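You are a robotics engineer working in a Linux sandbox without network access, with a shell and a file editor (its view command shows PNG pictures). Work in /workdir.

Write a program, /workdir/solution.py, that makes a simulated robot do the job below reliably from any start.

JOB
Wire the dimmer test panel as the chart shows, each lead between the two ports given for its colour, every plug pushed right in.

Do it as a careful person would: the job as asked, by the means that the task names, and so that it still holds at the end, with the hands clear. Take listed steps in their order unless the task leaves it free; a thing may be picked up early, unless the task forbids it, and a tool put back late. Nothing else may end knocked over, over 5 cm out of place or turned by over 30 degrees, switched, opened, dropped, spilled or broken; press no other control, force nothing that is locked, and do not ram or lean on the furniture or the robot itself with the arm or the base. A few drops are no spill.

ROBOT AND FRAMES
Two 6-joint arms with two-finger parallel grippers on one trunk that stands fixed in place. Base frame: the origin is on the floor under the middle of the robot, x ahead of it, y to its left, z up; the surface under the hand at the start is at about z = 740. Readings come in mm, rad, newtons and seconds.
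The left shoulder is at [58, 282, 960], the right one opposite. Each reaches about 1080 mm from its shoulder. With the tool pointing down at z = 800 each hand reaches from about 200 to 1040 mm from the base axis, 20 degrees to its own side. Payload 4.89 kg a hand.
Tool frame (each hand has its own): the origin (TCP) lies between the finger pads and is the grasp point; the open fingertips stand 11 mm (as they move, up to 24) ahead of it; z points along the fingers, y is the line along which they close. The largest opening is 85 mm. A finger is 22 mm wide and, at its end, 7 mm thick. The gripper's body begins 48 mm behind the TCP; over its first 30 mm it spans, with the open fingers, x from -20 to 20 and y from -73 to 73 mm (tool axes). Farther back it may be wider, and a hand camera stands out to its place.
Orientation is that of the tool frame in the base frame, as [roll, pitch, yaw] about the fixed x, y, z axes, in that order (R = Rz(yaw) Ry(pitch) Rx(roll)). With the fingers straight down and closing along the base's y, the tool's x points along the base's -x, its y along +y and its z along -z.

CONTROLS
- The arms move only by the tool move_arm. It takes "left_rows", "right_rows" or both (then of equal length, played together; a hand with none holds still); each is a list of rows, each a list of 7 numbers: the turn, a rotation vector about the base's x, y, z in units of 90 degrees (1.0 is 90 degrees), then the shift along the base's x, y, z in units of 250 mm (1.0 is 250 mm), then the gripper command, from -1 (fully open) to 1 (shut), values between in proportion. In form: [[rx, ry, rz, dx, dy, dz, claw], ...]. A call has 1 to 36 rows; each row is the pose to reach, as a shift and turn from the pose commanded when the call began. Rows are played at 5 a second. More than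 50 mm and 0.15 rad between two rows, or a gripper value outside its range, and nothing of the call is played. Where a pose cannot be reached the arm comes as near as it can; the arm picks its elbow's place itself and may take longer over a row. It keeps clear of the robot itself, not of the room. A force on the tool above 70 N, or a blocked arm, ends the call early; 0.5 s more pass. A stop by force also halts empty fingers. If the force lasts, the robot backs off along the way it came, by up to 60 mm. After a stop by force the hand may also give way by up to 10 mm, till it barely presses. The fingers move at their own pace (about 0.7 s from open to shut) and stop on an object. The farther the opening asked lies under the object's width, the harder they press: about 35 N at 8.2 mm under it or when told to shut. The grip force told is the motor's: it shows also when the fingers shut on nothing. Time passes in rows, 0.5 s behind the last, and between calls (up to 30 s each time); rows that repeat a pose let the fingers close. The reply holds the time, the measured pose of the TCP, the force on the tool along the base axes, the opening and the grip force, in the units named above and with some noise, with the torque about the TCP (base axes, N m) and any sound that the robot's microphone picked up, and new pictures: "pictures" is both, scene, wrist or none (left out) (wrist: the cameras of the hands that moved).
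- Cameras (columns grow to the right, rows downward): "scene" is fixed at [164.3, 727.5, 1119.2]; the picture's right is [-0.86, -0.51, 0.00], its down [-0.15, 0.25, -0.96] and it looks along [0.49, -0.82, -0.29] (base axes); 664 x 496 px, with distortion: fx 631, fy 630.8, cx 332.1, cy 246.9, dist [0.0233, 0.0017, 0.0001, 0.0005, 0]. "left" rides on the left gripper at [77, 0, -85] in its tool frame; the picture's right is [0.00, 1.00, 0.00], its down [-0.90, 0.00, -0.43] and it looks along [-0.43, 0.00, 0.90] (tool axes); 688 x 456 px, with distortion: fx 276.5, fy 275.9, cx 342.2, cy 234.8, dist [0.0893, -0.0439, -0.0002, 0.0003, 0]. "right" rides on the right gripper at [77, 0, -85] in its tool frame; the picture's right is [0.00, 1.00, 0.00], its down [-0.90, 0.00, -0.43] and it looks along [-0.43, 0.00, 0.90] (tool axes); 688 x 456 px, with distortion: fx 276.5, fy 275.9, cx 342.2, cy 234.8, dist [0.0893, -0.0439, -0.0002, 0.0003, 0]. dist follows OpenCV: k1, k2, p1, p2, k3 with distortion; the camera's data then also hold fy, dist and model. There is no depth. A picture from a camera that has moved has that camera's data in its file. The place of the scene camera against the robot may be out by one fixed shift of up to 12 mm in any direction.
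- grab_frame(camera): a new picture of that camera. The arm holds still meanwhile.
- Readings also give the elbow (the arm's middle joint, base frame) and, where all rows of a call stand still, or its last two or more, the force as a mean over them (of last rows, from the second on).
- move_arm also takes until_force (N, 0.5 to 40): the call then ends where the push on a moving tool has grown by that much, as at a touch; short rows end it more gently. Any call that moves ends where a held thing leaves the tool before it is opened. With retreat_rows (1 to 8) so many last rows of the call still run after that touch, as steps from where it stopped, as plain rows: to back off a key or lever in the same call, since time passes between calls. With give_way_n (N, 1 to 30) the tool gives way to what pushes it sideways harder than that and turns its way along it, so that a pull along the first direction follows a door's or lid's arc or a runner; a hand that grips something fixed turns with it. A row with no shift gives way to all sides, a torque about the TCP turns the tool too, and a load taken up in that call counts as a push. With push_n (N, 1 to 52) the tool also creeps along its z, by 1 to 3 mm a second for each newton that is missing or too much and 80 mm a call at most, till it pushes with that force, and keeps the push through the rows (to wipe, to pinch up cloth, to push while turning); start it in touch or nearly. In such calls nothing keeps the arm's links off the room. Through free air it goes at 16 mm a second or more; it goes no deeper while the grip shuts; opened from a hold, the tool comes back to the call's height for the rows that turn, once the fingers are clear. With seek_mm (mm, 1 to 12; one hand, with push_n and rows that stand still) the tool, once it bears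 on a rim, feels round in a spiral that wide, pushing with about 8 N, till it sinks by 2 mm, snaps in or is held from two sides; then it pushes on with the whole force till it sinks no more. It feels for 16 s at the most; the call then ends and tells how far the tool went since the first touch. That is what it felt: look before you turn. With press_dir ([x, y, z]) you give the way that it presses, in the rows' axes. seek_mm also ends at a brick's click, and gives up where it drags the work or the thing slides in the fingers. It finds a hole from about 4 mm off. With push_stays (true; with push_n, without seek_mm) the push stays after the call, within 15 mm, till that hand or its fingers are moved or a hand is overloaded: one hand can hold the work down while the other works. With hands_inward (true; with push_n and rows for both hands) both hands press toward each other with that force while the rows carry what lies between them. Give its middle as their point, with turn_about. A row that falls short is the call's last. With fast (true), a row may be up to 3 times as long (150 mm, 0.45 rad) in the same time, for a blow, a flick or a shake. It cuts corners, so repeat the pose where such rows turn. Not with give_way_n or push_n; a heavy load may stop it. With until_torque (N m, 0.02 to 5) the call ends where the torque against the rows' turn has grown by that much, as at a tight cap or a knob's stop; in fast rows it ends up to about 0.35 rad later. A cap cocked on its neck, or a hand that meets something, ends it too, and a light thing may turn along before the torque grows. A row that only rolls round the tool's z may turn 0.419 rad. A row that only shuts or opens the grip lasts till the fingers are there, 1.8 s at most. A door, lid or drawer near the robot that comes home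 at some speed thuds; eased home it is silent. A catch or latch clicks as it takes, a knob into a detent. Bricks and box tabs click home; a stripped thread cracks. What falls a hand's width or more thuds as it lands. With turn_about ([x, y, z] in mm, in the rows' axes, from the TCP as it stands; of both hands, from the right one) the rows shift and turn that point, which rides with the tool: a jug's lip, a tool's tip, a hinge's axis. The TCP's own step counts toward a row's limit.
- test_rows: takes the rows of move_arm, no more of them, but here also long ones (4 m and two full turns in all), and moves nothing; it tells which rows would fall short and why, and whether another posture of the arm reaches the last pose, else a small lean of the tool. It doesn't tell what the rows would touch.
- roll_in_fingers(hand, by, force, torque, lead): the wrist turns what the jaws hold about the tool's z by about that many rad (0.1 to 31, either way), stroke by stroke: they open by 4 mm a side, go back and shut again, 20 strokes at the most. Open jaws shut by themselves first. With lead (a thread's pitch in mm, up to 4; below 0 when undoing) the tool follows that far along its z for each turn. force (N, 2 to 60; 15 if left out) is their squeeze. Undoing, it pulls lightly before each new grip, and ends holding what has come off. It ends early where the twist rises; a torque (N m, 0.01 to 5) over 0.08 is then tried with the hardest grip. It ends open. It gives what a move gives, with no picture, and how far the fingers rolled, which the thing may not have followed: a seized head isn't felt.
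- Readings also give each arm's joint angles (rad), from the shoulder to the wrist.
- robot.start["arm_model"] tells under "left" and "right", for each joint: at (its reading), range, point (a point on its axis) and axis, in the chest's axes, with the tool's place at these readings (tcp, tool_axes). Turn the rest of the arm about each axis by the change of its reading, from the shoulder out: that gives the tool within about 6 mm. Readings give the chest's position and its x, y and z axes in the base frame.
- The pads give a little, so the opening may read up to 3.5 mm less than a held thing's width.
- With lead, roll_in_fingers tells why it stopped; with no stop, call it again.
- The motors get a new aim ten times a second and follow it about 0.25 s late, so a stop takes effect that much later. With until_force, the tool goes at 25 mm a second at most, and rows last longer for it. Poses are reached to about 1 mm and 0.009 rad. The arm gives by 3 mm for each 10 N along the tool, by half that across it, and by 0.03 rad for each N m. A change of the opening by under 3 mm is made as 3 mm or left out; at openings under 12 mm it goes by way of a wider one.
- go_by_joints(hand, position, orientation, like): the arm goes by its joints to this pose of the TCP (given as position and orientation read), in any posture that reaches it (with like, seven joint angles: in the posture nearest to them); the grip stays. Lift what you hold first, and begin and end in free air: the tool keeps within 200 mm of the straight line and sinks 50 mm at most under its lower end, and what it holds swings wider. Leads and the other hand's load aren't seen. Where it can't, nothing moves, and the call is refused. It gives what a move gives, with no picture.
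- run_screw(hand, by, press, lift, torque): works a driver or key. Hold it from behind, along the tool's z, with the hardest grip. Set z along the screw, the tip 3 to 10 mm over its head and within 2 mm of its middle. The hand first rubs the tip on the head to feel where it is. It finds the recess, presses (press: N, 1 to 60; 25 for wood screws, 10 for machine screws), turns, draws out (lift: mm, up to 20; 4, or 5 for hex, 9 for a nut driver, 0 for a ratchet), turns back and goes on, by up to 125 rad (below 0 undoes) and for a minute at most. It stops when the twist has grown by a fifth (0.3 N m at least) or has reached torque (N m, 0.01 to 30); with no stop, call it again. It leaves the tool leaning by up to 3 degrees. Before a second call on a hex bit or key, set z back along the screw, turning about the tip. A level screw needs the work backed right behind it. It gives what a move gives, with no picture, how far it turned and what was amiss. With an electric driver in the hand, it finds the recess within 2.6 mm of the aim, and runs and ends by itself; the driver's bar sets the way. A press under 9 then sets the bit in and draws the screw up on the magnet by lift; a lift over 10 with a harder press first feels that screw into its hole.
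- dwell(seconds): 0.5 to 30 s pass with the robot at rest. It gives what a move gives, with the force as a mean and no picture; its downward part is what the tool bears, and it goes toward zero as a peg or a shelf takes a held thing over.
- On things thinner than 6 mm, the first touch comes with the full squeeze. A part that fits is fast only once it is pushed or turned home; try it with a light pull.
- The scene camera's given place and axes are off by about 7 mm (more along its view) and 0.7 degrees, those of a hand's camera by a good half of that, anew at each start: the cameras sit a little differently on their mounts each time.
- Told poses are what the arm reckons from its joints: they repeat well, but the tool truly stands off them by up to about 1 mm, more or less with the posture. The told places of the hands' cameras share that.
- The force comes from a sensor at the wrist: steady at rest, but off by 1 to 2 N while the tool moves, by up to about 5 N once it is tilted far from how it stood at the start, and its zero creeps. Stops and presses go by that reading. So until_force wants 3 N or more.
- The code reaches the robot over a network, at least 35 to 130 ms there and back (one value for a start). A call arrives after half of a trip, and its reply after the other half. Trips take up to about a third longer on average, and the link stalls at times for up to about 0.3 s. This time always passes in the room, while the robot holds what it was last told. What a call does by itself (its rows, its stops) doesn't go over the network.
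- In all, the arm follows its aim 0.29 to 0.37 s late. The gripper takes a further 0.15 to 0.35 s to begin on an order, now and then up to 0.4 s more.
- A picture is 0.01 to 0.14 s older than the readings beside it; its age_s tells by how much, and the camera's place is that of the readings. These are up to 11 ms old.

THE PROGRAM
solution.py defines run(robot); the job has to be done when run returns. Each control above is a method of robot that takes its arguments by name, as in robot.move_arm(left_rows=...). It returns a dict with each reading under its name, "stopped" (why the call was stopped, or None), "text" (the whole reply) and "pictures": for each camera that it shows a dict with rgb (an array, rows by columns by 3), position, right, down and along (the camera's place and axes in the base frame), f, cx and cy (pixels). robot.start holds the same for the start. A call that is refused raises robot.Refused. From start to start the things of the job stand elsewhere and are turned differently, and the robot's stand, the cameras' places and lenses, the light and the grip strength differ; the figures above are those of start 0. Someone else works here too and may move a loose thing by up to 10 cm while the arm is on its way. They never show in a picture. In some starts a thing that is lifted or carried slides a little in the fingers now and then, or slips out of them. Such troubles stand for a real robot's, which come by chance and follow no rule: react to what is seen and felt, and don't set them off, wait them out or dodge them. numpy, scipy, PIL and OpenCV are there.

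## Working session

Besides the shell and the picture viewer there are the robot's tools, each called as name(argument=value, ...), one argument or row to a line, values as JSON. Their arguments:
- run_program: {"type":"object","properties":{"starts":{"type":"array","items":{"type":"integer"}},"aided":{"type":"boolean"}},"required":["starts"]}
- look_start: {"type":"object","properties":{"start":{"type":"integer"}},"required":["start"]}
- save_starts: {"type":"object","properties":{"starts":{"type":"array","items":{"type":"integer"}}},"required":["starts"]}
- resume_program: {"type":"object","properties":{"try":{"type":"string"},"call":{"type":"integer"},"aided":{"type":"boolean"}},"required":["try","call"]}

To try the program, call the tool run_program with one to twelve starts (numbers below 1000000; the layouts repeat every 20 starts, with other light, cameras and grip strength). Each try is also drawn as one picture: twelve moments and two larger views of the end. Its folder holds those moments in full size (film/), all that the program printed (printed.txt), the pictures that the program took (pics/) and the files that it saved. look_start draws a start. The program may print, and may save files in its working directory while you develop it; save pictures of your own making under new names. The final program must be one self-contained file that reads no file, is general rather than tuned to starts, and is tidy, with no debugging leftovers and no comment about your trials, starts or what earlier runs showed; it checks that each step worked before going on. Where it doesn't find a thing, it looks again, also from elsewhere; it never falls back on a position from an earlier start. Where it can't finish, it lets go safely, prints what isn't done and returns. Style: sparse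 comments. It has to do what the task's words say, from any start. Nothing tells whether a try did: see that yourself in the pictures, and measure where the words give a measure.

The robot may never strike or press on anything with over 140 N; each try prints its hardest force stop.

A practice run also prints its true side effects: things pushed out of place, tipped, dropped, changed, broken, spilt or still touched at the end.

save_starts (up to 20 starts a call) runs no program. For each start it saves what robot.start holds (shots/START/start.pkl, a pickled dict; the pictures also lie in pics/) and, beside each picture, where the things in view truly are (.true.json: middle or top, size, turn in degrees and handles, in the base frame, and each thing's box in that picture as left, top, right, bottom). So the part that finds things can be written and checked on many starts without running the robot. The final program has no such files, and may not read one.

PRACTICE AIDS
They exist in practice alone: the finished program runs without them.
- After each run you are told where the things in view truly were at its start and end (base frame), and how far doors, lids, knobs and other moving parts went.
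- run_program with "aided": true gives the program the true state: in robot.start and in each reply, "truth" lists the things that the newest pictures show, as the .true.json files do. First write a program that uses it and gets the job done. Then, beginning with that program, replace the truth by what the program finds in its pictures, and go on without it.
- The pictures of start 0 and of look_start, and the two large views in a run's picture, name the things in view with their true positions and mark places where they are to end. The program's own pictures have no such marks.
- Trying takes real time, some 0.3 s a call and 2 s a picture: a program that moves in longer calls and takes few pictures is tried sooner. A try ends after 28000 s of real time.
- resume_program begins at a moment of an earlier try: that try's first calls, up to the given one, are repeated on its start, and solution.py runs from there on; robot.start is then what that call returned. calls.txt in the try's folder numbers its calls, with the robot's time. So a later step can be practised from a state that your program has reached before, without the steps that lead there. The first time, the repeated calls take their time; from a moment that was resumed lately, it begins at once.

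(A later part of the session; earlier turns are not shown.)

View /workdir/pics/z.png

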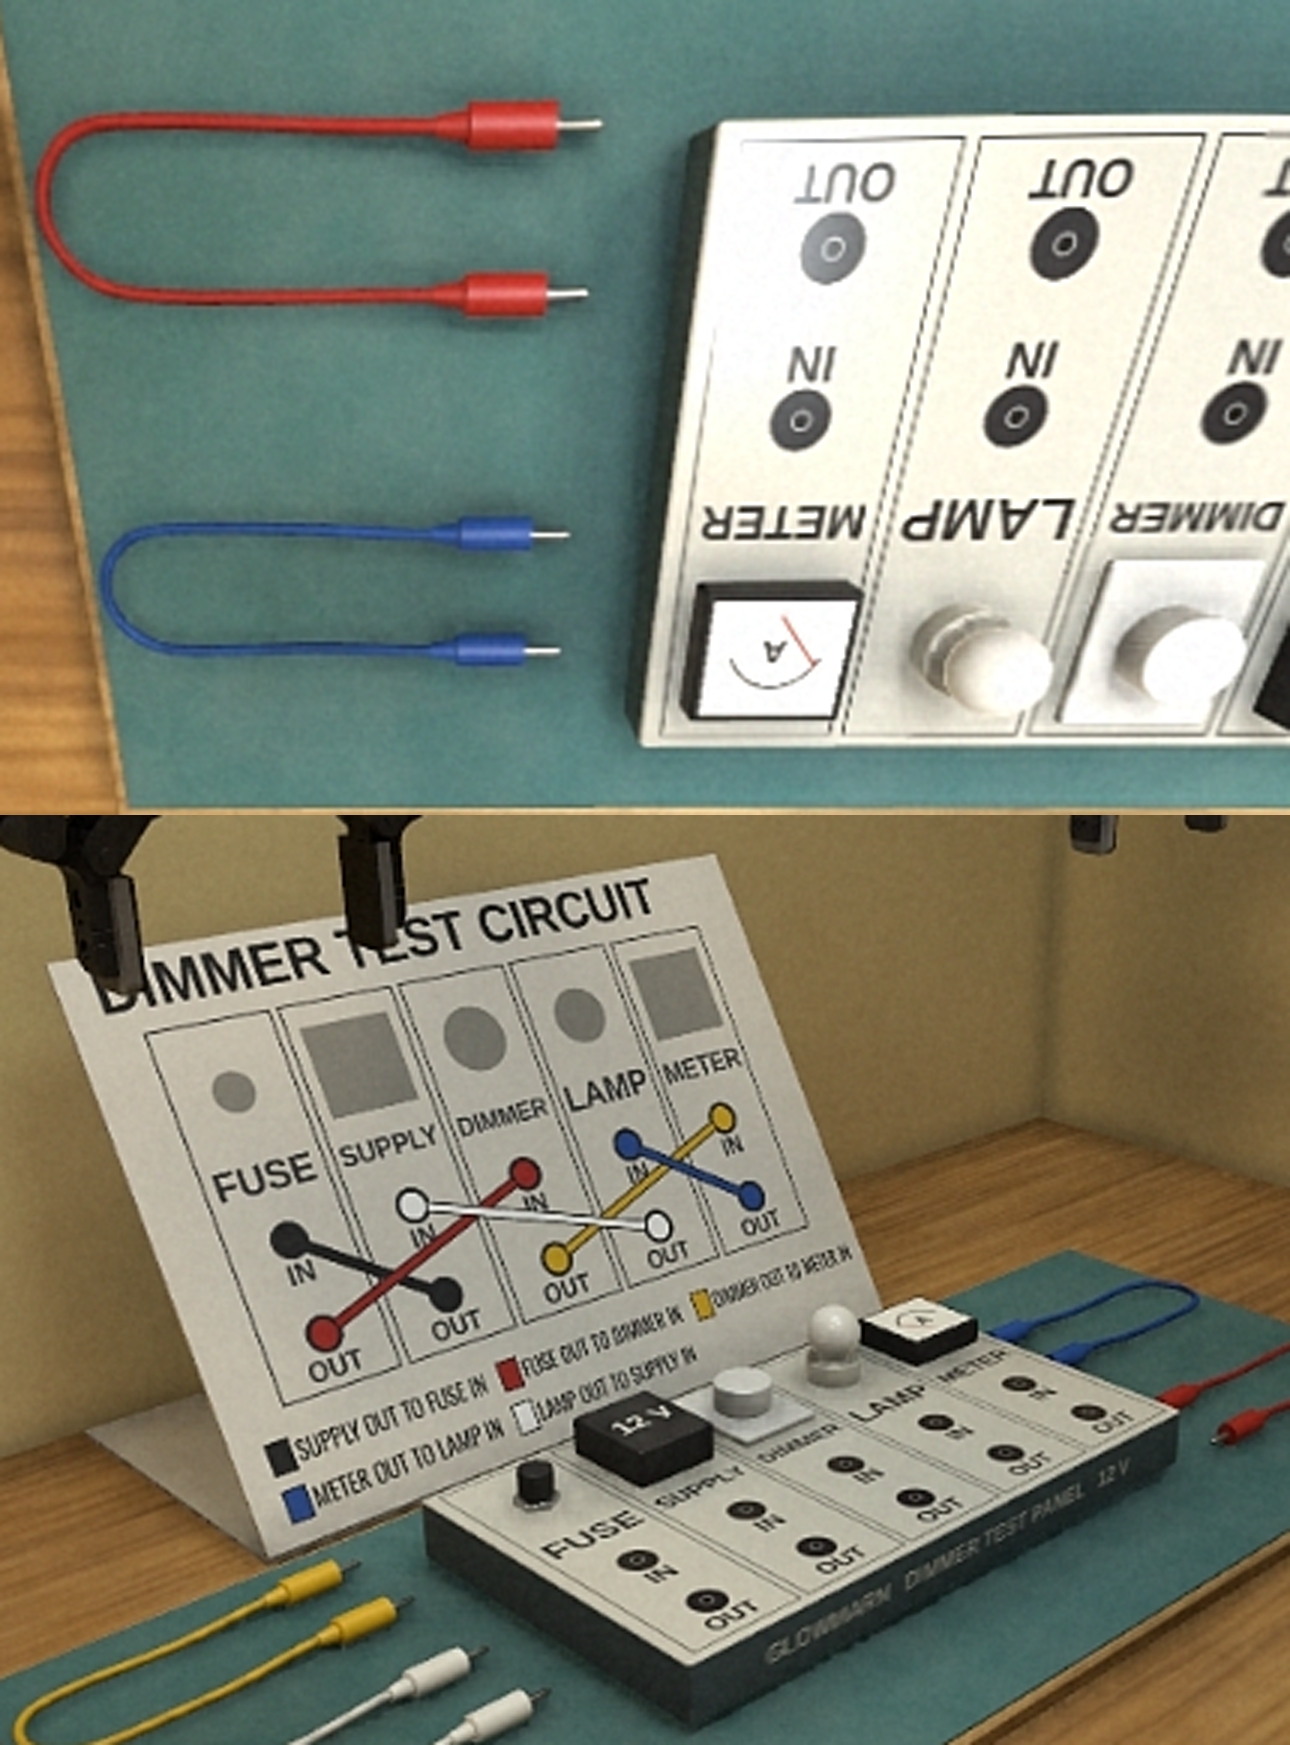

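```bash
cd /workdir; python3 -c "
import json,pickle
for s in [1,3]:
  for c in ['scene','left','right']:
        for t in json.load(open(f'shots/{s}/pics/000_{c}.true.json'))['things']:
            if 'panel' in t['name']: print(s,c,t)
import numpy as np
from scipy.spatial.transform import Rotation as Ro
for s in range(20):
    d=pickle.load(open(f'shots/{s}/start.pkl','rb'))
    o=[]
    for h in ['left','right']:
        R=Ro.from_euler('xyz',d[h+'_orientation']).as_matrix()
        p=d['pictures'][h]
        o+= [np.round(R.T@(p['position']-np.array(d[h+'_position'])),1), np.round(R.T@p['along'],3),p['cx'],p['cy']]
    print(s,*o)
"

```

```text
1 scene {'name': 'dimmer test panel', 'centre': [639.0, 3.0, 788.0], 'size': [330.0, 190.0, 74.0], 'yaw': -90.0, 'tilt': 0, 'foot_top_z': [751.0, 825.0], 'box': [310, 256, 550, 479]}
1 left {'name': 'dimmer test panel', 'centre': [639.0, 3.0, 788.0], 'size': [330.0, 190.0, 74.0], 'yaw': -90.0, 'tilt': 0, 'foot_top_z': [751.0, 825.0], 'box': [48, 197, 287, 306]}
1 right {'name': 'dimmer test panel', 'centre': [639.0, 3.0, 788.0], 'size': [330.0, 190.0, 74.0], 'yaw': -90.0, 'tilt': 0, 'foot_top_z': [751.0, 825.0], 'box': [399, 90, 721, 246]}
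3 scene {'name': 'dimmer test panel', 'centre': [689.0, -47.0, 788.0], 'size': [330.0, 190.0, 74.0], 'yaw': -90.0, 'tilt': 0, 'foot_top_z': [751.0, 825.0], 'box': [166, 235, 391, 366]}
3 left {'name': 'dimmer test panel', 'centre': [689.0, -47.0, 788.0], 'size': [330.0, 190.0, 74.0], 'yaw': -90.0, 'tilt': 0, 'foot_top_z': [751.0, 825.0], 'box': [2, 221, 282, 346]}
3 right {'name': 'dimmer test panel', 'centre': [689.0, -47.0, 788.0], 'size': [330.0, 190.0, 74.0], 'yaw': -90.0, 'tilt': 0, 'foot_top_z': [751.0, 825.0], 'box': [327, 206, 559, 320]}
0 [ 76.7  -0.3 -84.6] [-0.43   0.001  0.903] 342.2 234.8 [ 76.9   0.  -84.7] [-0.43   0.     0.903] 342.2 234.8
1 [ 76.2   0.  -85. ] [-0.43   0.001  0.903] 342.2 234.8 [ 76.7  -0.1 -84.2] [-0.431  0.001  0.902] 342.2 234.8
2 [ 77.1   0.5 -84.6] [-0.43  -0.     0.903] 342.2 234.8 [ 77.3   0.5 -84.4] [-0.431 -0.001  0.902] 342.2 234.8
3 [ 76.5  -0.1 -84.4] [-0.431  0.001  0.902] 342.2 234.8 [ 76.8   0.2 -84.7] [-0.43   0.001  0.903] 342.2 234.8
4 [ 77.1   0.1 -84.5] [-0.428  0.001  0.904] 342.2 234.8 [ 76.9   0.  -84.7] [-0.429  0.001  0.904] 342.2 234.8
5 [ 77.    0.1 -84.7] [-0.431 -0.     0.902] 342.2 234.8 [ 76.8  -0.1 -84.4] [-0.43   0.001  0.903] 342.2 234.8
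6 [ 77.    0.2 -84.8] [-0.429 -0.001  0.903] 342.2 234.8 [ 77.    0.2 -84.3] [-0.429 -0.001  0.903] 342.2 234.8
7 [ 76.4   0.1 -84.6] [-0.43  -0.     0.903] 342.2 234.8 [ 76.4   0.1 -84.6] [-0.43  -0.001  0.903] 342.2 234.8
8 [ 77.2  -0.4 -84.7] [-0.431  0.     0.902] 342.2 234.8 [ 77.1  -0.1 -84.6] [-0.431  0.     0.902] 342.2 234.8
9 [ 76.8   0.7 -84.5] [-0.431 -0.     0.902] 342.2 234.8 [ 77.1   0.2 -84.7] [-0.43   0.001  0.903] 342.2 234.8
10 [ 76.6  -0.7 -84.6] [-0.431  0.     0.902] 342.2 234.8 [ 76.5  -0.2 -84.5] [-0.431  0.     0.902] 342.2 234.8
11 [ 77.1   0.3 -84.4] [-0.429  0.     0.903] 342.2 234.8 [ 77.1   0.2 -84.8] [-0.43  -0.001  0.903] 342.2 234.8
12 [ 76.4   0.1 -84.5] [-0.43  -0.001  0.903] 342.2 234.8 [ 76.3   0.  -84.8] [-0.43  -0.001  0.903] 342.2 234.8
13 [ 77.3  -0.3 -84.5] [-0.429 -0.001  0.903] 342.2 234.8 [ 77.1   0.1 -84.6] [-0.43   0.001  0.903] 342.2 234.8
14 [ 76.9   0.3 -84.7] [-0.43  -0.001  0.903] 342.2 234.8 [ 77.    0.4 -84.5] [-0.43  -0.001  0.903] 342.2 234.8
15 [ 76.6   0.5 -84.6] [-0.43  -0.001  0.903] 342.2 234.8 [ 76.7   0.5 -84.5] [-0.43   0.     0.903] 342.2 234.8
16 [ 76.7   0.5 -84.3] [-0.429 -0.001  0.903] 342.2 234.8 [ 76.5   0.1 -84.4] [-0.43  -0.001  0.903] 342.2 234.8
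17 [ 76.3   0.  -84.6] [-0.43  -0.001  0.903] 342.2 234.8 [ 76.3  -0.3 -84.8] [-0.43  -0.     0.903] 342.2 234.8
18 [ 77.3   0.  -84.5] [-0.432 -0.     0.902] 342.2 234.8 [ 77.4  -0.2 -84.5] [-0.432  0.001  0.902] 342.2 234.8
19 [ 77.   -0.6 -84.6] [-0.431 -0.001  0.902] 342.2 234.8 [ 77.   -0.3 -84.6] [-0.429 -0.002  0.903] 342.2 234.8
```

```bash
mkdir -p /workdir/dev && cd /workdir/dev && cat > lib0.py <<'EOF'
import pickle, time
import numpy as np, cv2
from scipy.spatial.transform import Rotation as Rot
np.set_printoptions(precision=2, suppress=True, linewidth=200)
Z = np.array([0., 0., 1.])
def unit(v):
    v = np.asarray(v, float); return v / np.linalg.norm(v)
def rotv(v): return Rot.from_rotvec(v).as_matrix()
def tool(head_deg, tilt_deg):
    """head: horizontal direction of the camera side; tilt>0: fingers point toward the camera side (camera on top)."""
    h = np.radians(head_deg); t = np.radians(tilt_deg)
    u = np.array([np.cos(h), np.sin(h), 0])
    z = np.sin(t) * u - np.cos(t) * Z
    x = np.cos(t) * u + np.sin(t) * Z
    return np.column_stack([x, np.cross(z, x), z])
def claw(mm): return float(np.clip(1 - 2 * mm / 85., -1, 1))
class Bot:
    def __init__(s, robot):
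        s.r = robot; s.last = robot.start; s.n = 0
        s.cmd = {h: s.pose(h) for h in ('left', 'right')}
        s.g = {h: (1. if s.last[h+'_grasp_force'] > 5 else claw(s.last[h+'_grip_width'])) for h in ('left', 'right')}
    def pose(s, h):
        return np.array(s.last[h + '_position'], float), Rot.from_euler('xyz', s.last[h + '_orientation']).as_matrix()
    def rows(s, h, way, step=40., turn=.13):
        p0, R0 = s.cmd[h]; out = []; pa, Ra = p0, R0
        for p, R in way:
            rv = Rot.from_matrix(R @ Ra.T).as_rotvec()
            n = max(1, int(np.ceil(max(np.linalg.norm(p - pa) / step, np.linalg.norm(rv) / turn))))
            for i in range(1, n + 1):
                out.append((pa + (p - pa) * i / n, rotv(rv * i / n) @ Ra))
            pa, Ra = p, R
        return out
    def go(s, h, p=None, R=None, g=None, step=40., turn=.13, hold=1, way=None, tag='', **kw):
        if g is not None: s.g[h] = g
        if way is None:
            way = [(s.cmd[h][0] if p is None else np.array(p, float), s.cmd[h][1] if R is None else R)]
        pts = s.rows(h, way, step, turn); pts += [pts[-1]] * hold
        while pts:
            part, pts = pts[:36], pts[36:]
            p0, R0 = s.cmd[h]
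            rows = [[*(Rot.from_matrix(R @ R0.T).as_rotvec() / (np.pi / 2)), *((p - p0) / 250), s.g[h]] for p, R in part]
            rows = [[float(v) for v in r] for r in rows]
            s.last = s.r.move_arm(**{h + '_rows': rows}, **kw)
            s.cmd[h] = part[-1]
            if s.last['stopped'] or 'push_n' in kw or 'give_way_n' in kw:
                s.cmd[h] = s.pose(h); break
        p, R = s.pose(h); L = s.last
        print(tag, h, 't', L['clock'], 'p', p, 'err', p - part[-1][0], np.degrees(Rot.from_matrix(R @ part[-1][1].T).as_rotvec()), 'F', L[h + '_wrist_force'], 'w', L[h + '_grip_width'], L[h + '_grasp_force'], 'stop', L['stopped'])
        return s.last
    def shot(s, cam, name):
        r = s.r.grab_frame(camera=cam)
        d = dict(r['pictures'][cam])
        d['state'] = {k: v for k, v in (r if 'left_position' in r else s.last).items() if k not in ('pictures',)}
        d['truth'] = r.get('truth')
        pickle.dump(d, open(name + '.pkl', 'wb'))
        return d
EOF
cat > e1.py <<'EOF'
def run(robot):
    b = Bot(robot)
    t0 = time.time()
    r = robot.grab_frame(camera='left'); print(list(r.keys())); print(r['text'])
    b.go('right', [560, -330, 1040], tool(180, 0))
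    views = [([600, 3, 960], 180, 0), ([560, 3, 900], 180, 15), ([600, 40, 900], 225, 20), ([600, -30, 900], 135, 20), ([600, 3, 860], 180, 25), ([560, 3, 880], 180, -20),([640, 3, 940], 180, -25)]
    for i, (p, hd, tl) in enumerate(views):
        b.go('left', p, tool(hd, tl), hold=2); b.shot('left', f'v{i}')
        print('real', time.time() - t0)
    # touch the mat with shut fingers
    b.go('left', [500, 100, 900], tool(180, 0), g=claw(12))
    b.go('left', [500, 100, 785], hold=2)
    b.shot('left', 'closed')
    r = b.go('left', [500, 100, 760], until_force=4, tag='touch0'); print(r['text'])
    b.go('left', [500, 100, 800])
    b.go('left', [500, 100, 800], tool(270, 45), g=claw(22), hold=3)
    b.go('left', [500, 100, 785], hold=2)
    r = b.go('left', [500, 100, 760], until_force=4, tag='touch45')
    b.shot('scene', 'touch45')
    b.go('left', [500, 100, 850])
    b.go('left', [546, 240, 850], hold=2); b.shot('left', 'pre0')
    b.go('left', [546, 230, 800], hold=2); b.shot('left', 'pre1'); b.shot('scene', 'pre1s')
    print('real', time.time() - t0)
EOF
cat lib0.py e1.py > ../solution.py
```

```text
(no output)
```

run_program(
  starts=[0],
  aided=true,
)

```text
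start 0: the program ran to its end; ended at 41 s after 31 calls; force stops 0; side effects: none; picture: runs/002_start0/film.png
truly, at the start (base frame, mm): black test lead middle [524.0, 307.0, 754.0]; black test plug middle [502.0, 214.0, 757.0], turned 171.0 degrees; black test plug middle [546.0, 214.0, 757.0], turned 4.0 degrees; red test lead middle [564.0, -301.0, 754.0]; red test plug middle [542.0, -208.0, 757.0], turned 15.0 degrees; red test plug middle [586.0, -208.0, 757.0], turned 168.0 degrees; yellow test lead middle [724.0, 307.0, 754.0]; yellow test plug middle [702.0, 214.0, 757.0], turned 173.0 degrees; yellow test plug middle [746.0, 214.0, 757.0], turned 6.0 degrees; blue test lead middle [684.0, -301.0, 754.0]; blue test plug middle [662.0, -208.0, 757.0], turned 14.0 degrees; blue test plug middle [706.0, -208.0, 757.0], turned 16.0 degrees; white test lead middle [624.0, 307.0, 754.0]; white test plug middle [602.0, 214.0, 757.0], turned 171.0 degrees; white test plug middle [646.0, 214.0, 757.0], turned 4.0 degrees; blue t-shirt middle [603.0, 534.0, 786.0], its own corners (two of the hem, then the upper outer ends) [[561.0, 436.0, 742.0], [579.0, 468.0, 741.0], [642.0, 437.0, 770.0], [629.0, 438.0, 744.0]], the middle of its top edge [624.0, 593.0, 819.0], 12% lying open
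truly, at the end (base frame, mm): black test lead middle [524.0, 307.0, 754.0]; black test plug middle [502.0, 214.0, 757.0], turned 171.0 degrees; black test plug middle [546.0, 214.0, 757.0], turned 4.0 degrees; red test lead middle [564.0, -301.0, 754.0]; red test plug middle [542.0, -208.0, 757.0], turned 15.0 degrees; red test plug middle [586.0, -208.0, 757.0], turned 168.0 degrees; yellow test lead middle [724.0, 307.0, 754.0]; yellow test plug middle [702.0, 214.0, 757.0], turned 173.0 degrees; yellow test plug middle [746.0, 214.0, 757.0], turned 6.0 degrees; blue test lead middle [684.0, -301.0, 754.0]; blue test plug middle [662.0, -208.0, 757.0], turned 14.0 degrees; blue test plug middle [706.0, -208.0, 757.0], turned 16.0 degrees; white test lead middle [624.0, 307.0, 754.0]; white test plug middle [602.0, 214.0, 757.0], turned 171.0 degrees; white test plug middle [646.0, 214.0, 757.0], turned 4.0 degrees; teal project board middle [624.0, 3.0, 745.0], turned -90.0 degrees
-0.05] F [-1.3, 0.3, -0.3] w 85.1 0.1 stop None
real 44.064104318618774
 left t 23.3 p [499.8 100.2 899.8] err [-0.2  0.2 -0.2] [-0.21  0.   -0.09] F [-0.2, -0.2, -0.3] w 12.3 0.0 stop None
 left t 25.1 p [500.1 100.6 785.2] err [0.1 0.6 0.2] [-0.21  0.   -0.09] F [-0.3, -0.1, 0.2] w 12.3 0.0 stop None
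touch0 left t 26.8 p [499.8 100.7 775.2] err [-0.2  0.7 15.2] [-0.09  0.11 -0.09] F [0.1, 0.2, 0.2] w 12.3 0.1 stop stopped in row 1 (left hand): the force on the tool changed by as much as was asked; the commanded pose now lies on the row's line, as far along as the tool got
clock: 26.8
left_position: [499.8, 100.7, 775.2]
left_orientation: [-3.14, -0.002, 3.14]
left_wrist_force: [0.1, 0.2, 0.2]
left_moment: [-0.03, 0.01, 0.0]
left_grip_width: 12.3
left_grasp_force: 0.1
left_joint angles: [0.379, 0.485, 0.0, 2.033, 2.519, 1.569, 0.377]
left_elbow: [242.0, 340.0, 1336.0]
right_position: [559.9, -329.7, 1039.7]
right_orientation: [-3.141, 0.0, 3.141]
right_wrist_force: [-0.1, 0.1, -0.3]
right_moment: [-0.03, -0.03, 0.0]
right_grip_width: 85.1
right_grasp_force: 0.0
right_joint angles: [-0.087, 0.028, 0.0, 1.808, 1.836, 1.571, -0.087]
right_elbow: [72.0, -414.0, 1385.1]
left joints allow a turn about the tool's z of: [3.316, -2.618]
chest position: [-0.1, 0.0, 960.0]
chest axes: [[1.0, 0.0, 0.0], [0.0, 1.0, 0.0], [0.0, 0.0, 1.0]]
stopped in row 1 (left hand): the force on the tool changed by as much as was asked; the commanded pose now lies on the row's line, as far along as the tool got
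 left t 28.1 p [499.5  99.5 799.8] err [-0.5 -0.5 -0.2] [-0.11 -0.11  0.  ] F [0.2, 0.0, -0.7] w 12.3 0.1 stop None
 left t 32.3 p [499.7  99.3 799.8] err [-0.3 -0.7 -0.2] [0.08 0.15 0.19] F [-1.8, -0.7, -2.2] w 22.4 0.0 stop None
 left t 33.8 p [500.1  99.4 785.3] err [ 0.1 -0.6  0.3] [0.08 0.15 0.19] F [-2.0, 0.0, -1.7] w 22.4 0.0 stop None
touch45 left t 35.2 p [499.8  99.5 776.1] err [-0.2 -0.5 16.1] [0.02 0.15 0.01] F [-3.3, -0.8, -0.3] w 22.0 0.0 stop stopped in row 1 (left hand): the force on the tool changed by as much as was asked; the commanded pose now lies on the row's line, as far along as the tool got
 left t 36.8 p [500.2  99.5 849.6] err [ 0.2 -0.5 -0.4] [0.11 0.   0.17] F [-2.0, -0.6, -2.6] w 22.4 0.0 stop None
 left t 38.9 p [545.8 240.  849.8] err [-0.2  0.  -0.2] [0.11 0.   0.17] F [-2.1, -1.0, -2.0] w 22.4 0.1 stop None
 left t 40.7 p [546.1 229.7 800.4] err [ 0.1 -0.3  0.4] [0.11 0.   0.17] F [-2.0, -0.7, -1.6] w 22.4 0.1 stop None
real 81.29083132743835
```

```bash
cd /workdir/runs/002_start0; ls . pics film | head -80; head -c 2500 printed.txt; cat calls.txt | head -8; cat > /workdir/dev/mont.py <<'EOF'
import sys,pickle,cv2,numpy as np
def load(f):
    if f.endswith('.pkl'): return pickle.load(open(f,'rb'))['rgb'][:,:,::-1].copy()
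    return cv2.imread(f)
def mont(files,cols=2,w=688,out='/workdir/pics/z.png',crop=None):
    ims=[]
    for f in files:
        im=load(f) if isinstance(f,str) else f
        if crop: im=im[crop[1]:crop[3],crop[0]:crop[2]]
        h=int(w*im.shape[0]/im.shape[1]) if not ims else ims[0].shape[0]
        im=cv2.resize(im,(w,h),interpolation=cv2.INTER_CUBIC if w>im.shape[1] else cv2.INTER_AREA)
        if isinstance(f,str): cv2.putText(im,f.split('/')[-1][:-4],(3,14),0,.5,(255,0,255),1)
        ims.append(im)
    while len(ims)%cols: ims.append(ims[0]*0)
    cv2.imwrite(out,np.vstack([np.hstack(ims[i:i+cols]) for i in range(0,len(ims),cols)]))
if __name__=='__main__':
    a=sys.argv[1:]; crop=None
    if a[2].count(',')==3: crop=[int(v) for v in a.pop(2).split(',')]
    mont(a[2:],int(a[0]),int(a[1]),crop=crop)
EOF
python3 /workdir/dev/mont.py 2 688 v0.pkl v4.pkl v6.pkl closed.pkl pre0.pkl pre1.pkl
```

```text
.:
calls.txt
closed.pkl
film
film.png
pics
pre0.pkl
pre1.pkl
pre1s.pkl
printed.txt
solution.py
touch45.pkl
v0.pkl
v1.pkl
v2.pkl
v3.pkl
v4.pkl
v5.pkl
v6.pkl

film:
00_0s.png
01_7s.png
02_13s.png
03_13s.png
04_19s.png
05_25s.png
06_32s.png
07_35s.png
08_41s.png
09_41s.png
10_41s.png
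11_41s.png

pics:
000_left.json
000_left.png
000_right.json
000_right.png
000_scene.json
000_scene.png
001_left.json
001_left.png
004_left.json
004_left.png
007_left.json
007_left.png
009_left.json
009_left.png
012_left.json
012_left.png
014_left.json
014_left.png
017_left.json
017_left.png
019_left.json
019_left.png
023_left.json
023_left.png
030_scene.json
030_scene.png
033_left.json
033_left.png
036_left.json
036_left.png
037_scene.json
037_scene.png
['stopped', 'text', 'taken', 'truth', 'pictures']
taken
 right t 1.8 p [ 560.  -329.7 1039.7] err [ 0.   0.3 -0.3] [-0.03  0.   -0.03] F [0.1, 0.0, 0.1] w 85.1 0.0 stop None
 left t 4.6 p [599.6   3.  959.7] err [-0.4  0.  -0.3] [-0.03  0.   -0.02] F [0.1, 0.4, -0.3] w 85.1 0.1 stop None
real 8.336442708969116
 left t 6.6 p [560.2   3.4 900.3] err [0.2 0.4 0.3] [-0.03  0.13 -0.08] F [0.5, -0.3, 0.4] w 85.1 0.1 stop None
real 13.346394300460815
 left t 9.4 p [599.9  40.  899.8] err [-0.1  0.  -0.2] [-0.22  0.1  -0.07] F [-0.1, -0.5, -0.4] w 85.1 0.1 stop None
real 19.677154302597046
 left t 13.4 p [599.6 -30.  900.1] err [-0.4  0.   0.1] [-0.22  0.05 -0.06] F [1.3, 0.2, 0.5] w 85.1 0.0 stop None
real 28.280879974365234
 left t 16.2 p [599.8   3.2 860.5] err [-0.2  0.2  0.5] [-0.08 -0.13 -0.05] F [1.3, -0.6, 0.4] w 85.1 0.0 stop None
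real 34.17163610458374
 left t 19.0 p [559.8   2.8 880.1] err [-0.2 -0.2  0.1] [-0.09  0.   -0.24] F [-0.9, 0.4, -0.3] w 85.1 0.1 stop None
real 39.72117257118225
 left t 21.0 p [639.3   3.1 940.2] err [-0.7  0.1  0.2] [-0.19  0.02 -0.05] F [-1.3, 0.3, -0.3] w 85.1 0.1 stop None
real 44.064104318618774
 left t 23.3 p [499.8 100.2 899.8] err [-0.2  0.2 -0.2] [-0.21  0.   -0.09] F [-0.2, -0.2, -0.3] w 12.3 0.0 stop None
 left t 25.1 p [500.1 100.6 785.2] err [0.1 0.6 0.2] [-0.21  0.   -0.09] F [-0.3, -0.1, 0.2] w 12.3 0.0 stop None
touch0 left t 26.8 p [499.8 100.7 775.2] err [-0.2  0.7 15.2] [-0.09  0.11 -0.09] F [0.1, 0.2, 0.2] w 12.3 0.1 stop stopped in row 1 (left hand): the force on the tool changed by as much as was asked; the commanded pose now lies on the row's line, as far along as the tool got
clock: 26.8
left_position: [499.8, 100.7, 775.2]
left_orientation: [-3.14, -0.002, 3.14]
left_wrist_force: [0.1, 0.2, 0.2]
left_moment: [-0.03, 0.01, 0.0]
left_grip_width: 12.3
left_grasp_force: 0.1
left_joint angles: [0.379, 0.485, 0.0, 2.033, 2.519, 1.569, 0.377]
left_elbow: [242.0, 340.0, 1336.0]
right_position: [559.9, -329.7, 1039.7]
right_orientation: [-3.141, 0.0, 3.141]
right_wrist_force: [-0.1, 0.1, -0.3]
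right_moment: [-0.03, -0.03, 0.0]
right_grip_width: 85.1
right_grasp_force: 0.0
right_joint angles: [-0.087, 0.028, 0.0, 1.808, 1.836, 1.571, -0.087]
right_elbow: [72.0, -414.0, 1385.1]
left joints allow a turn about the tool's z of: [3.316, -2.618]
chest position: [-0.1, 0.0, 960.0]
chest axes: [[1.0, 0.0, 0.0], [0.0, 1.0, 0.0], [0.0, 0.0, 1.0]]
stopped in row 1 (left hand): the force on the tool changed by as much as wa1 0.1 s grab_frame
2 1.8 s move_arm
3 4.6 s move_arm
4 4.8 s grab_frame
5 6.6 s move_arm
6 6.8 s grab_frame
7 9.4 s move_arm
8 9.6 s grab_frame
```

View /workdir/pics/z.png

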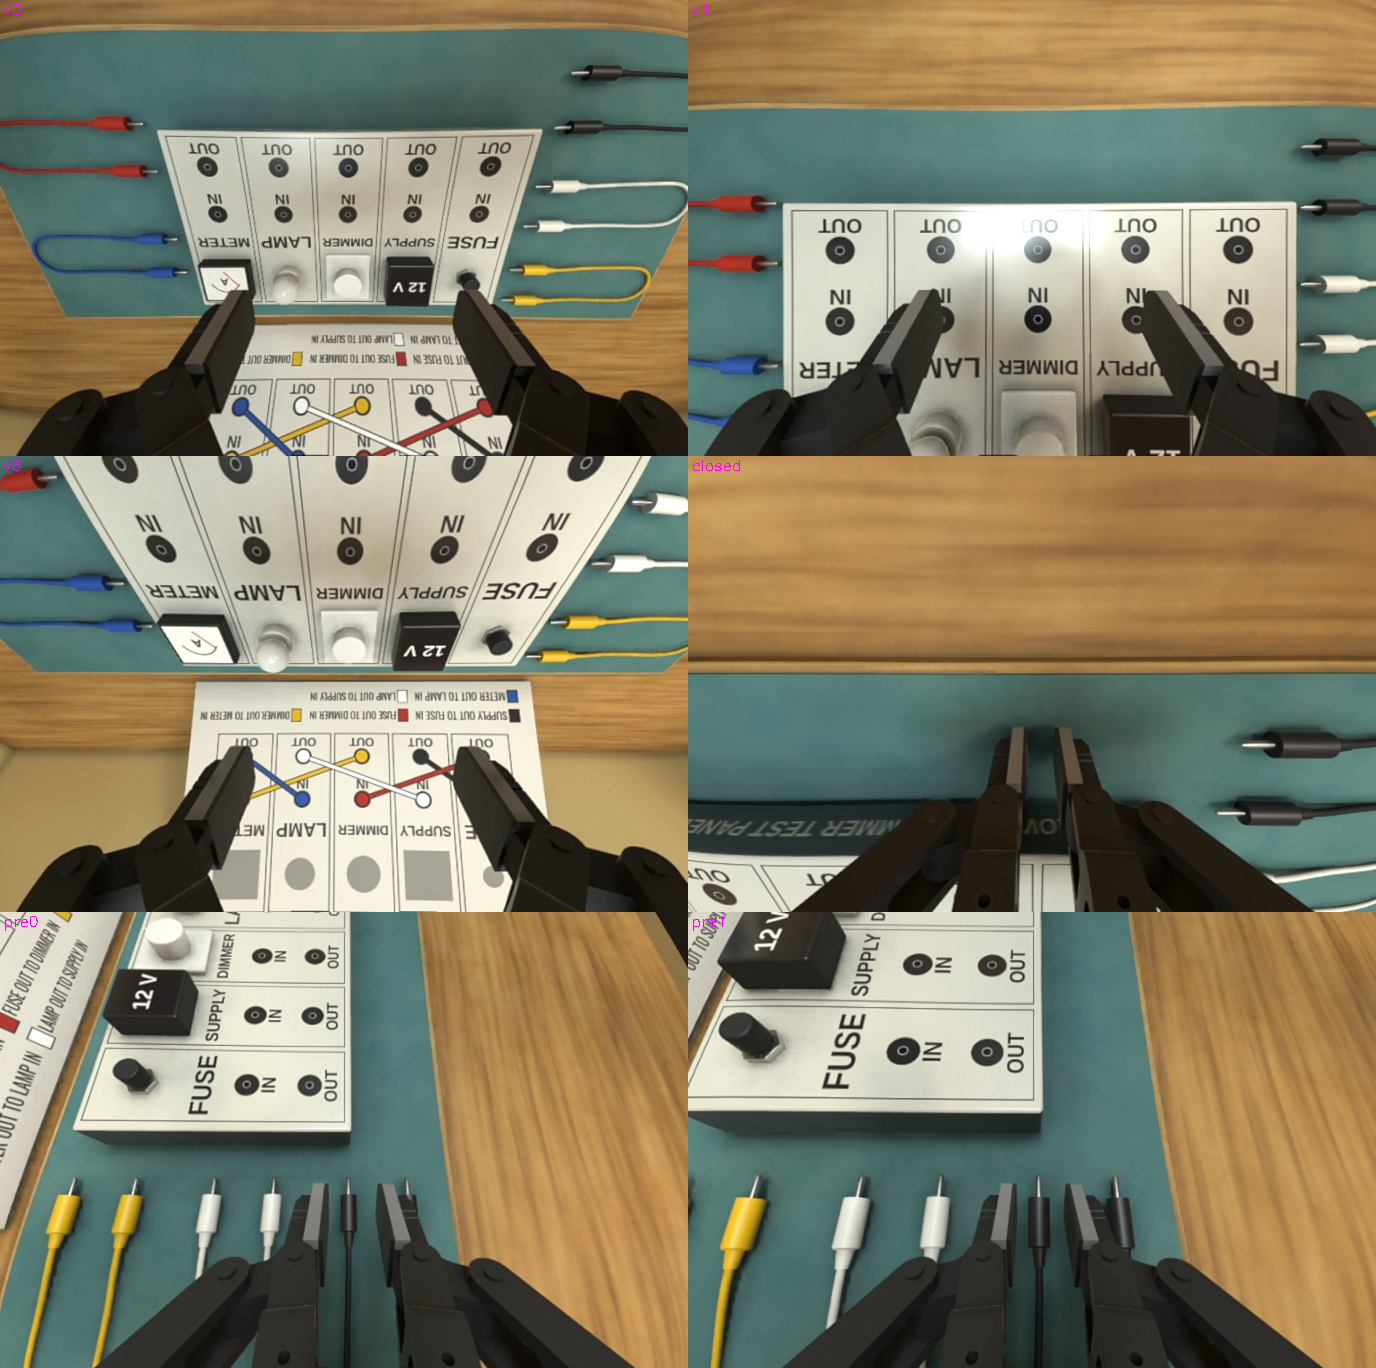

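```bash
cd /workdir/dev; cat > geo0.py <<'EOF'
import pickle,cv2,numpy as np
from scipy.spatial.transform import Rotation as Rot
from scipy.optimize import least_squares
np.set_printoptions(precision=2, suppress=True, linewidth=200)
def camRT(d,c=np.zeros(6)):
    R=np.column_stack([d['right'],d['down'],d['along']]); u,_,vt=np.linalg.svd(R); R=u@vt
    return R@Rot.from_rotvec(c[3:6]).as_matrix(), np.array(d['position'])+R@c[:3]
def K(d): return np.array([[d['f'],0,d['cx']],[0,d['fy'],d['cy']],[0,0,1.]])
def proj(d,P,c=np.zeros(6)):
    R,t=camRT(d,c); q=(np.atleast_2d(P)-t)@R
    return cv2.projectPoints(q.astype(float),np.zeros(3),np.zeros(3),K(d),np.array(d['dist']))[0][:,0]
def ortho(d,z,x0,x1,y0,y1,s,c=np.zeros(6)):
    xs=np.arange(x1,x0,-1/s); ys=np.arange(y1,y0,-1/s)
    X,Y=np.meshgrid(xs,ys,indexing='ij'); P=np.stack([X,Y,X*0+z],-1).reshape(-1,3)
    uv=proj(d,P,c).reshape(len(xs),len(ys),2).astype(np.float32)
    return cv2.remap(d['rgb'],uv[...,0],uv[...,1],cv2.INTER_CUBIC)
def discs(d,z=783,c=np.zeros(6)):
    im=ortho(d,z,540,680,-170,170,3,c); g=cv2.cvtColor(im,cv2.COLOR_RGB2GRAY).astype(np.float32)
    bg=cv2.morphologyEx(g,cv2.MORPH_CLOSE,np.ones((75,75),np.uint8))
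    m=(g<0.7*bg).astype(np.uint8); 
    cs,_=cv2.findContours(m,cv2.RETR_LIST,cv2.CHAIN_APPROX_NONE)
    m=cv2.morphologyEx(m,cv2.MORPH_CLOSE,np.ones((5,5),np.uint8))
    m=cv2.morphologyEx(m,cv2.MORPH_OPEN,cv2.getStructuringElement(cv2.MORPH_ELLIPSE,(13,13)))
    cs,_=cv2.findContours(m,cv2.RETR_EXTERNAL,cv2.CHAIN_APPROX_NONE); out=[]
    for k in cs:
        if len(k)<20: continue
        (u,v),(a,b),_=cv2.fitEllipse(k)
        if 15*3<a and b<21*3 and b/a<1.1: out.append((680-v/3,170-u/3,z,a/3,b/3))
    return np.array(out)
if __name__=='__main__':
    D=[pickle.load(open(f'../runs/002_start0/{n}.pkl','rb')) for n in ['v0','v1','v2','v3','v4','v5','v6','pre0','pre1']]
    obs=[]
    for i,d in enumerate(D):
        o=discs(d); print(i,len(o),o[:,3:].mean(0))
        for q in o: obs.append((i,int(q[0]>600)*5+int(round((q[1]-3)/62))+2,proj(d,q[:3])[0]))
    def res(x):
        P=np.c_[x[6:26].reshape(10,2),np.full(10,x[26])]
        return np.concatenate([proj(D[i],P[j],x[:6])[0]-uv for i,j,uv in obs])
    x0=np.r_[np.zeros(6),np.array([[575+50*(j//5),3+62*(j%5-2)] for j in range(10)]).ravel(),783]
    r=least_squares(res,x0,loss='soft_l1',f_scale=.5); print(r.x[:3],np.degrees(r.x[3:6]),r.x[6:26].reshape(10,2),r.x[26],np.sqrt((r.fun**2).mean()))
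    for i in range(len(D)): print(i,np.mean([f for f,o in zip(r.fun.reshape(-1,2),obs) if o[0]==i],0))
    c=r.x[:6]; np.save('c0.npy',c)
    d=pickle.load(open('../runs/002_start0/pre1.pkl','rb'))
    a=ortho(d,757,590,660,180,260,8,c)
    d=pickle.load(open('../runs/002_start0/closed.pkl','rb'))
    b=ortho(d,757,485,555,180,260,8,c)
    e=ortho(D[-1],r.x[26],565,635,90,170,8,c)
    im=np.hstack([a,b,e])[:,:,::-1].copy()
    for k in range(0,im.shape[1],40): cv2.line(im,(k,0),(k,20 if k%80 else 560),(255,0,255),1)
    cv2.imwrite('../pics/z.png',im)
EOF
python3 geo0.py
```

```text
0 10 [18.09 18.26]
1 9 [18.33 18.58]
2 8 [18.07 18.2 ]
3 8 [18.17 18.3 ]
4 7 [18.09 18.3 ]
5 10 [18.4  18.54]
6 5 [18.28 18.41]
7 6 [18.01 18.24]
8 4 [18.08 18.24]
[-4.22 -1.83  0.76] [ 0.11 -0.16 -0.02] [[ 574.95 -124.97]
 [ 575.04  -61.14]
 [ 575.02    2.76]
 [ 575.08   66.83]
 [ 575.11  130.92]
 [ 620.93 -124.95]
 [ 620.98  -61.09]
 [ 621.01    2.85]
 [ 621.02   66.82]
 [ 621.1   130.97]] 784.9709841896221 4.637756643144685
0 [0.21 0.25]
1 [-1.37 -5.76]
2 [ 0.05 -0.19]
3 [-0.12  0.11]
4 [-0.07 -0.08]
5 [ 0.21 -0.02]
6 [-0.04 -0.05]
7 [-0.07  0.  ]
8 [-0.18 -0.01]
```

View /workdir/pics/z.png

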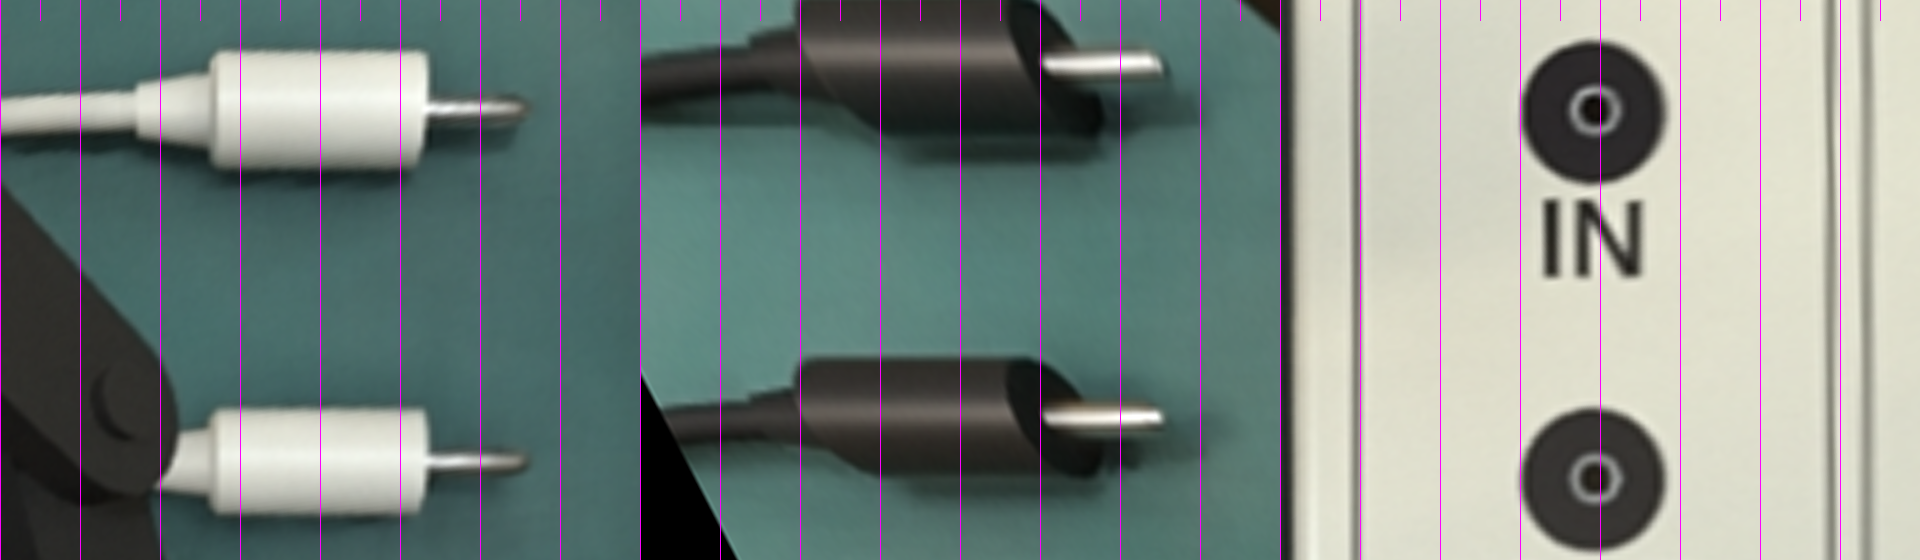

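```bash
cd /workdir/dev; cat >> lib0.py <<'EOF'
def look_pose(target, head, elev, dist):
    """Tool pose whose camera looks at target along compass 'head', 'elev' degrees downward, camera on top."""
    R = tool(head, 90 - elev + 25.5)
    a = R @ np.array([-.43, 0, .903])
    cam = np.array(target, float) - dist * a
    return cam - R @ np.array([77., 0, -85]), R
EOF
cat > e2.py <<'EOF'
def run(robot):
    b = Bot(robot); h = 'left'
    b.go('right', [520, -260, 900], tool(90, 45))
    R = tool(270, 45)
    b.go(h, [546, 236.2, 850], R, g=claw(26))
    b.go(h, [546, 236.2, 785], hold=1)
    b.go(h, [546, 236.2, 776.5], hold=2, step=5)
    tip = R.T @ (np.array([546, 194, 757]) - b.cmd[h][0]); print('tip', tip)
    b.go(h, g=1, hold=5, tag='close'); b.shot(h, 'a0')
    b.go(h, [546, 236.2, 830], hold=2); b.shot(h, 'a1'); b.shot('scene', 'a1s')
    Ri = tool(180, -45); S = np.array([621, 131, 785.])
    b.go(h, S + [0, 30, 70] - Ri @ tip, Ri, hold=2); b.shot(h, 'a2'); b.shot('scene', 'a2s')
    b.go(h, S + [0, 0, 8] - Ri @ tip, hold=2); b.shot(h, 'a3'); b.shot('scene', 'a3s')
    b.go('right', [600, 10, 860], tool(90, 65), hold=2); b.shot('right', 'a3r')
    b.go(h, S + [0, 0, 2] - Ri @ tip, hold=2)
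    for dz in [0, -2, -4, -6, -8, -10, -12, -14, -16, -18]:
        r = b.go(h, S + [0, 0, dz] - Ri @ tip, hold=3, tag=f'dz {dz}')
        print(r['left_moment'], [l for l in r['text'].split('\n') if 'sound' in l or 'click' in l])
        if abs(r['left_wrist_force'][2]) > 30: break
    b.shot('right', 'a4r'); b.shot(h, 'a4')
    b.go(h, g=claw(24), hold=4); b.shot('right', 'a5r')
    b.go(h, b.cmd[h][0] - Ri[:, 2] * 60, hold=2); b.shot(h, 'a6'); b.shot('right', 'a6r'); 
    print([t for t in b.shot('scene', 'a6s')['truth'] if 'black' in t['name']])
EOF
cat lib0.py e2.py > ../solution.py
```

```text
(no output)
```

run_program(
  starts=[0],
  aided=true,
)

```text
start 0: the program ran to its end; ended at 49 s after 36 calls; force stops 0; side effects: none; picture: runs/003_start0/film.png
truly, at the start (base frame, mm): black test lead middle [524.0, 307.0, 754.0]; black test plug middle [502.0, 214.0, 757.0], turned 171.0 degrees; black test plug middle [546.0, 214.0, 757.0], turned 4.0 degrees; red test lead middle [564.0, -301.0, 754.0]; red test plug middle [542.0, -208.0, 757.0], turned 15.0 degrees; red test plug middle [586.0, -208.0, 757.0], turned 168.0 degrees; yellow test lead middle [724.0, 307.0, 754.0]; yellow test plug middle [702.0, 214.0, 757.0], turned 173.0 degrees; yellow test plug middle [746.0, 214.0, 757.0], turned 6.0 degrees; blue test lead middle [684.0, -301.0, 754.0]; blue test plug middle [662.0, -208.0, 757.0], turned 14.0 degrees; blue test plug middle [706.0, -208.0, 757.0], turned 16.0 degrees; white test lead middle [624.0, 307.0, 754.0]; white test plug middle [602.0, 214.0, 757.0], turned 171.0 degrees; white test plug middle [646.0, 214.0, 757.0], turned 4.0 degrees; blue t-shirt middle [603.0, 534.0, 786.0], its own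 corners (two of the hem, then the upper outer ends) [[561.0, 436.0, 742.0], [579.0, 468.0, 741.0], [642.0, 437.0, 770.0], [629.0, 438.0, 744.0]], the middle of its top edge [624.0, 593.0, 819.0], 12% lying open
truly, at the end (base frame, mm): black test lead middle [632.0, 194.0, 835.0]; black test plug middle [548.0, 209.0, 761.0], turned -57.0 degrees; black test plug middle [621.0, 131.0, 796.0], turned 0.0 degrees; yellow test lead middle [724.0, 307.0, 754.0]; yellow test plug middle [702.0, 214.0, 757.0], turned 173.0 degrees; yellow test plug middle [746.0, 214.0, 757.0], turned 6.0 degrees; white test lead middle [624.0, 307.0, 754.0]; white test plug middle [602.0, 214.0, 757.0], turned 171.0 degrees; white test plug middle [646.0, 214.0, 757.0], turned 4.0 degrees; dimmer test panel middle [639.0, 3.0, 788.0], turned -90.0 degrees; teal project board middle [624.0, 3.0, 745.0], turned -90.0 degrees; wiring chart middle [897.0, 21.0, 873.0], turned -90.0 degrees; blue t-shirt middle [603.0, 534.0, 786.0], its own corners (two of the hem, then the upper outer ends) [[561.0, 436.0, 742.0], [579.0, 468.0, 741.0], [642.0, 437.0, 770.0], [629.0, 438.0, 744.0]], the middle of its top edge [624.0, 593.0, 819.0], 12% lying open
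1.2 131.2 835.4] err [-0.3  0.2  0.2] [-0.23  0.08 -0.14] F [-1.5, 1.0, -0.2] w 12.3 35.1 stop None
 right t 25.2 p [599.2  10.1 859.8] err [-0.8  0.1 -0.2] [-0.14  0.04  0.21] F [0.2, -0.4, -5.3] w 85.1 0.0 stop None
 left t 26.8 p [601.1 131.1 829.1] err [-0.4  0.1 -0.1] [-0.23  0.08 -0.14] F [-2.0, 0.8, -0.3] w 12.3 35.0 stop None
dz 0 left t 28.5 p [600.9 131.3 827.1] err [-0.6  0.3 -0.1] [-0.23  0.08 -0.14] F [-1.9, 0.3, -0.4] w 12.3 35.0 stop None
[-0.11, -0.17, 0.01] []
dz -2 left t 30.1 p [601.1 131.1 825.9] err [-0.4  0.1  0.7] [-0.23 -0.09 -0.14] F [-0.3, 0.7, 2.4] w 12.3 35.0 stop None
[-0.14, -0.22, -0.03] []
dz -4 left t 31.7 p [601.9 131.5 823.7] err [0.4 0.5 0.5] [-0.15 -0.21 -0.05] F [0.0, 1.4, 2.7] w 12.3 34.8 stop None
[-0.13, -0.28, -0.04] []
dz -6 left t 33.4 p [601.9 131.6 823.3] err [0.4 0.6 2.1] [-0.15 -0.21 -0.05] F [-1.3, 1.3, 4.6] w 12.3 34.8 stop None
[-0.13, -0.22, -0.03] []
dz -8 left t 35.0 p [601.5 131.2 822. ] err [0.  0.2 2.8] [-0.19 -0.32 -0.1 ] F [-1.7, 1.2, 7.4] w 12.3 34.8 stop None
[-0.12, -0.27, -0.03] []
dz -10 left t 36.7 p [601.8 131.  819.3] err [0.3 0.  2.1] [-0.19 -0.32 -0.1 ] F [-1.2, 1.1, 6.4] w 12.3 34.1 stop None
[-0.12, -0.26, 0.01] []
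dz -12 left t 38.3 p [601.7 131.  818.9] err [0.2 0.  3.7] [-0.23 -0.38 -0.14] F [-1.6, 1.3, 9.1] w 12.3 34.8 stop None
[-0.13, -0.27, 0.0] []
dz -14 left t 40.0 p [601.4 131.2 818.2] err [-0.1  0.2  5. ] [-0.06 -0.66  0.03] F [-1.5, 1.0, 11.8] w 12.3 34.3 stop None
[-0.1, -0.32, 0.02] []
dz -16 left t 41.6 p [601.4 131.3 817.7] err [-0.1  0.3  6.5] [-0.06 -0.89  0.08] F [-2.2, 1.8, 15.2] w 12.3 35.1 stop None
[-0.11, -0.39, 0.0] []
dz -18 left t 43.3 p [601.3 131.2 817.2] err [-0.2  0.2  8. ] [-0.06 -1.01  0.03] F [-2.1, 2.3, 17.3] w 12.3 34.7 stop None
[-0.09, -0.44, -0.01] []
 left t 46.7 p [601.3 131.2 817.2] err [-0.2  0.2  8. ] [-0.06 -1.07  0.03] F [-1.7, 0.6, -0.4] w 24.0 0.1 stop None
 left t 48.5 p [559.  131.4 851.2] err [-0.07  0.4  -0.43] [-0.15  0.08  0.06] F [-1.2, 0.6, -0.9] w 24.0 0.1 stop None
[{'name': 'black test lead', 'centre': [632.0, 194.0, 835.0], 'corners': [[573.0, 210.0, 773.0], [620.0, 131.0, 824.0], [662.0, 217.0, 868.0], [659.0, 229.0, 844.0]], 'top_z': 874.0}, {'name': 'black test plug', 'centre': [548.0, 209.0, 761.0], 'size': [12.0, 12.0, 40.0], 'yaw': -57.0, 'tilt': 63, 'foot_top_z': [744.0, 778.0]}, {'name': 'black test plug', 'centre': [621.0, 131.0, 796.0], 'size': [12.0, 12.0, 40.0], 'yaw': 0.0, 'tilt': 1, 'foot_top_z': [775.0, 816.0]}]
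```

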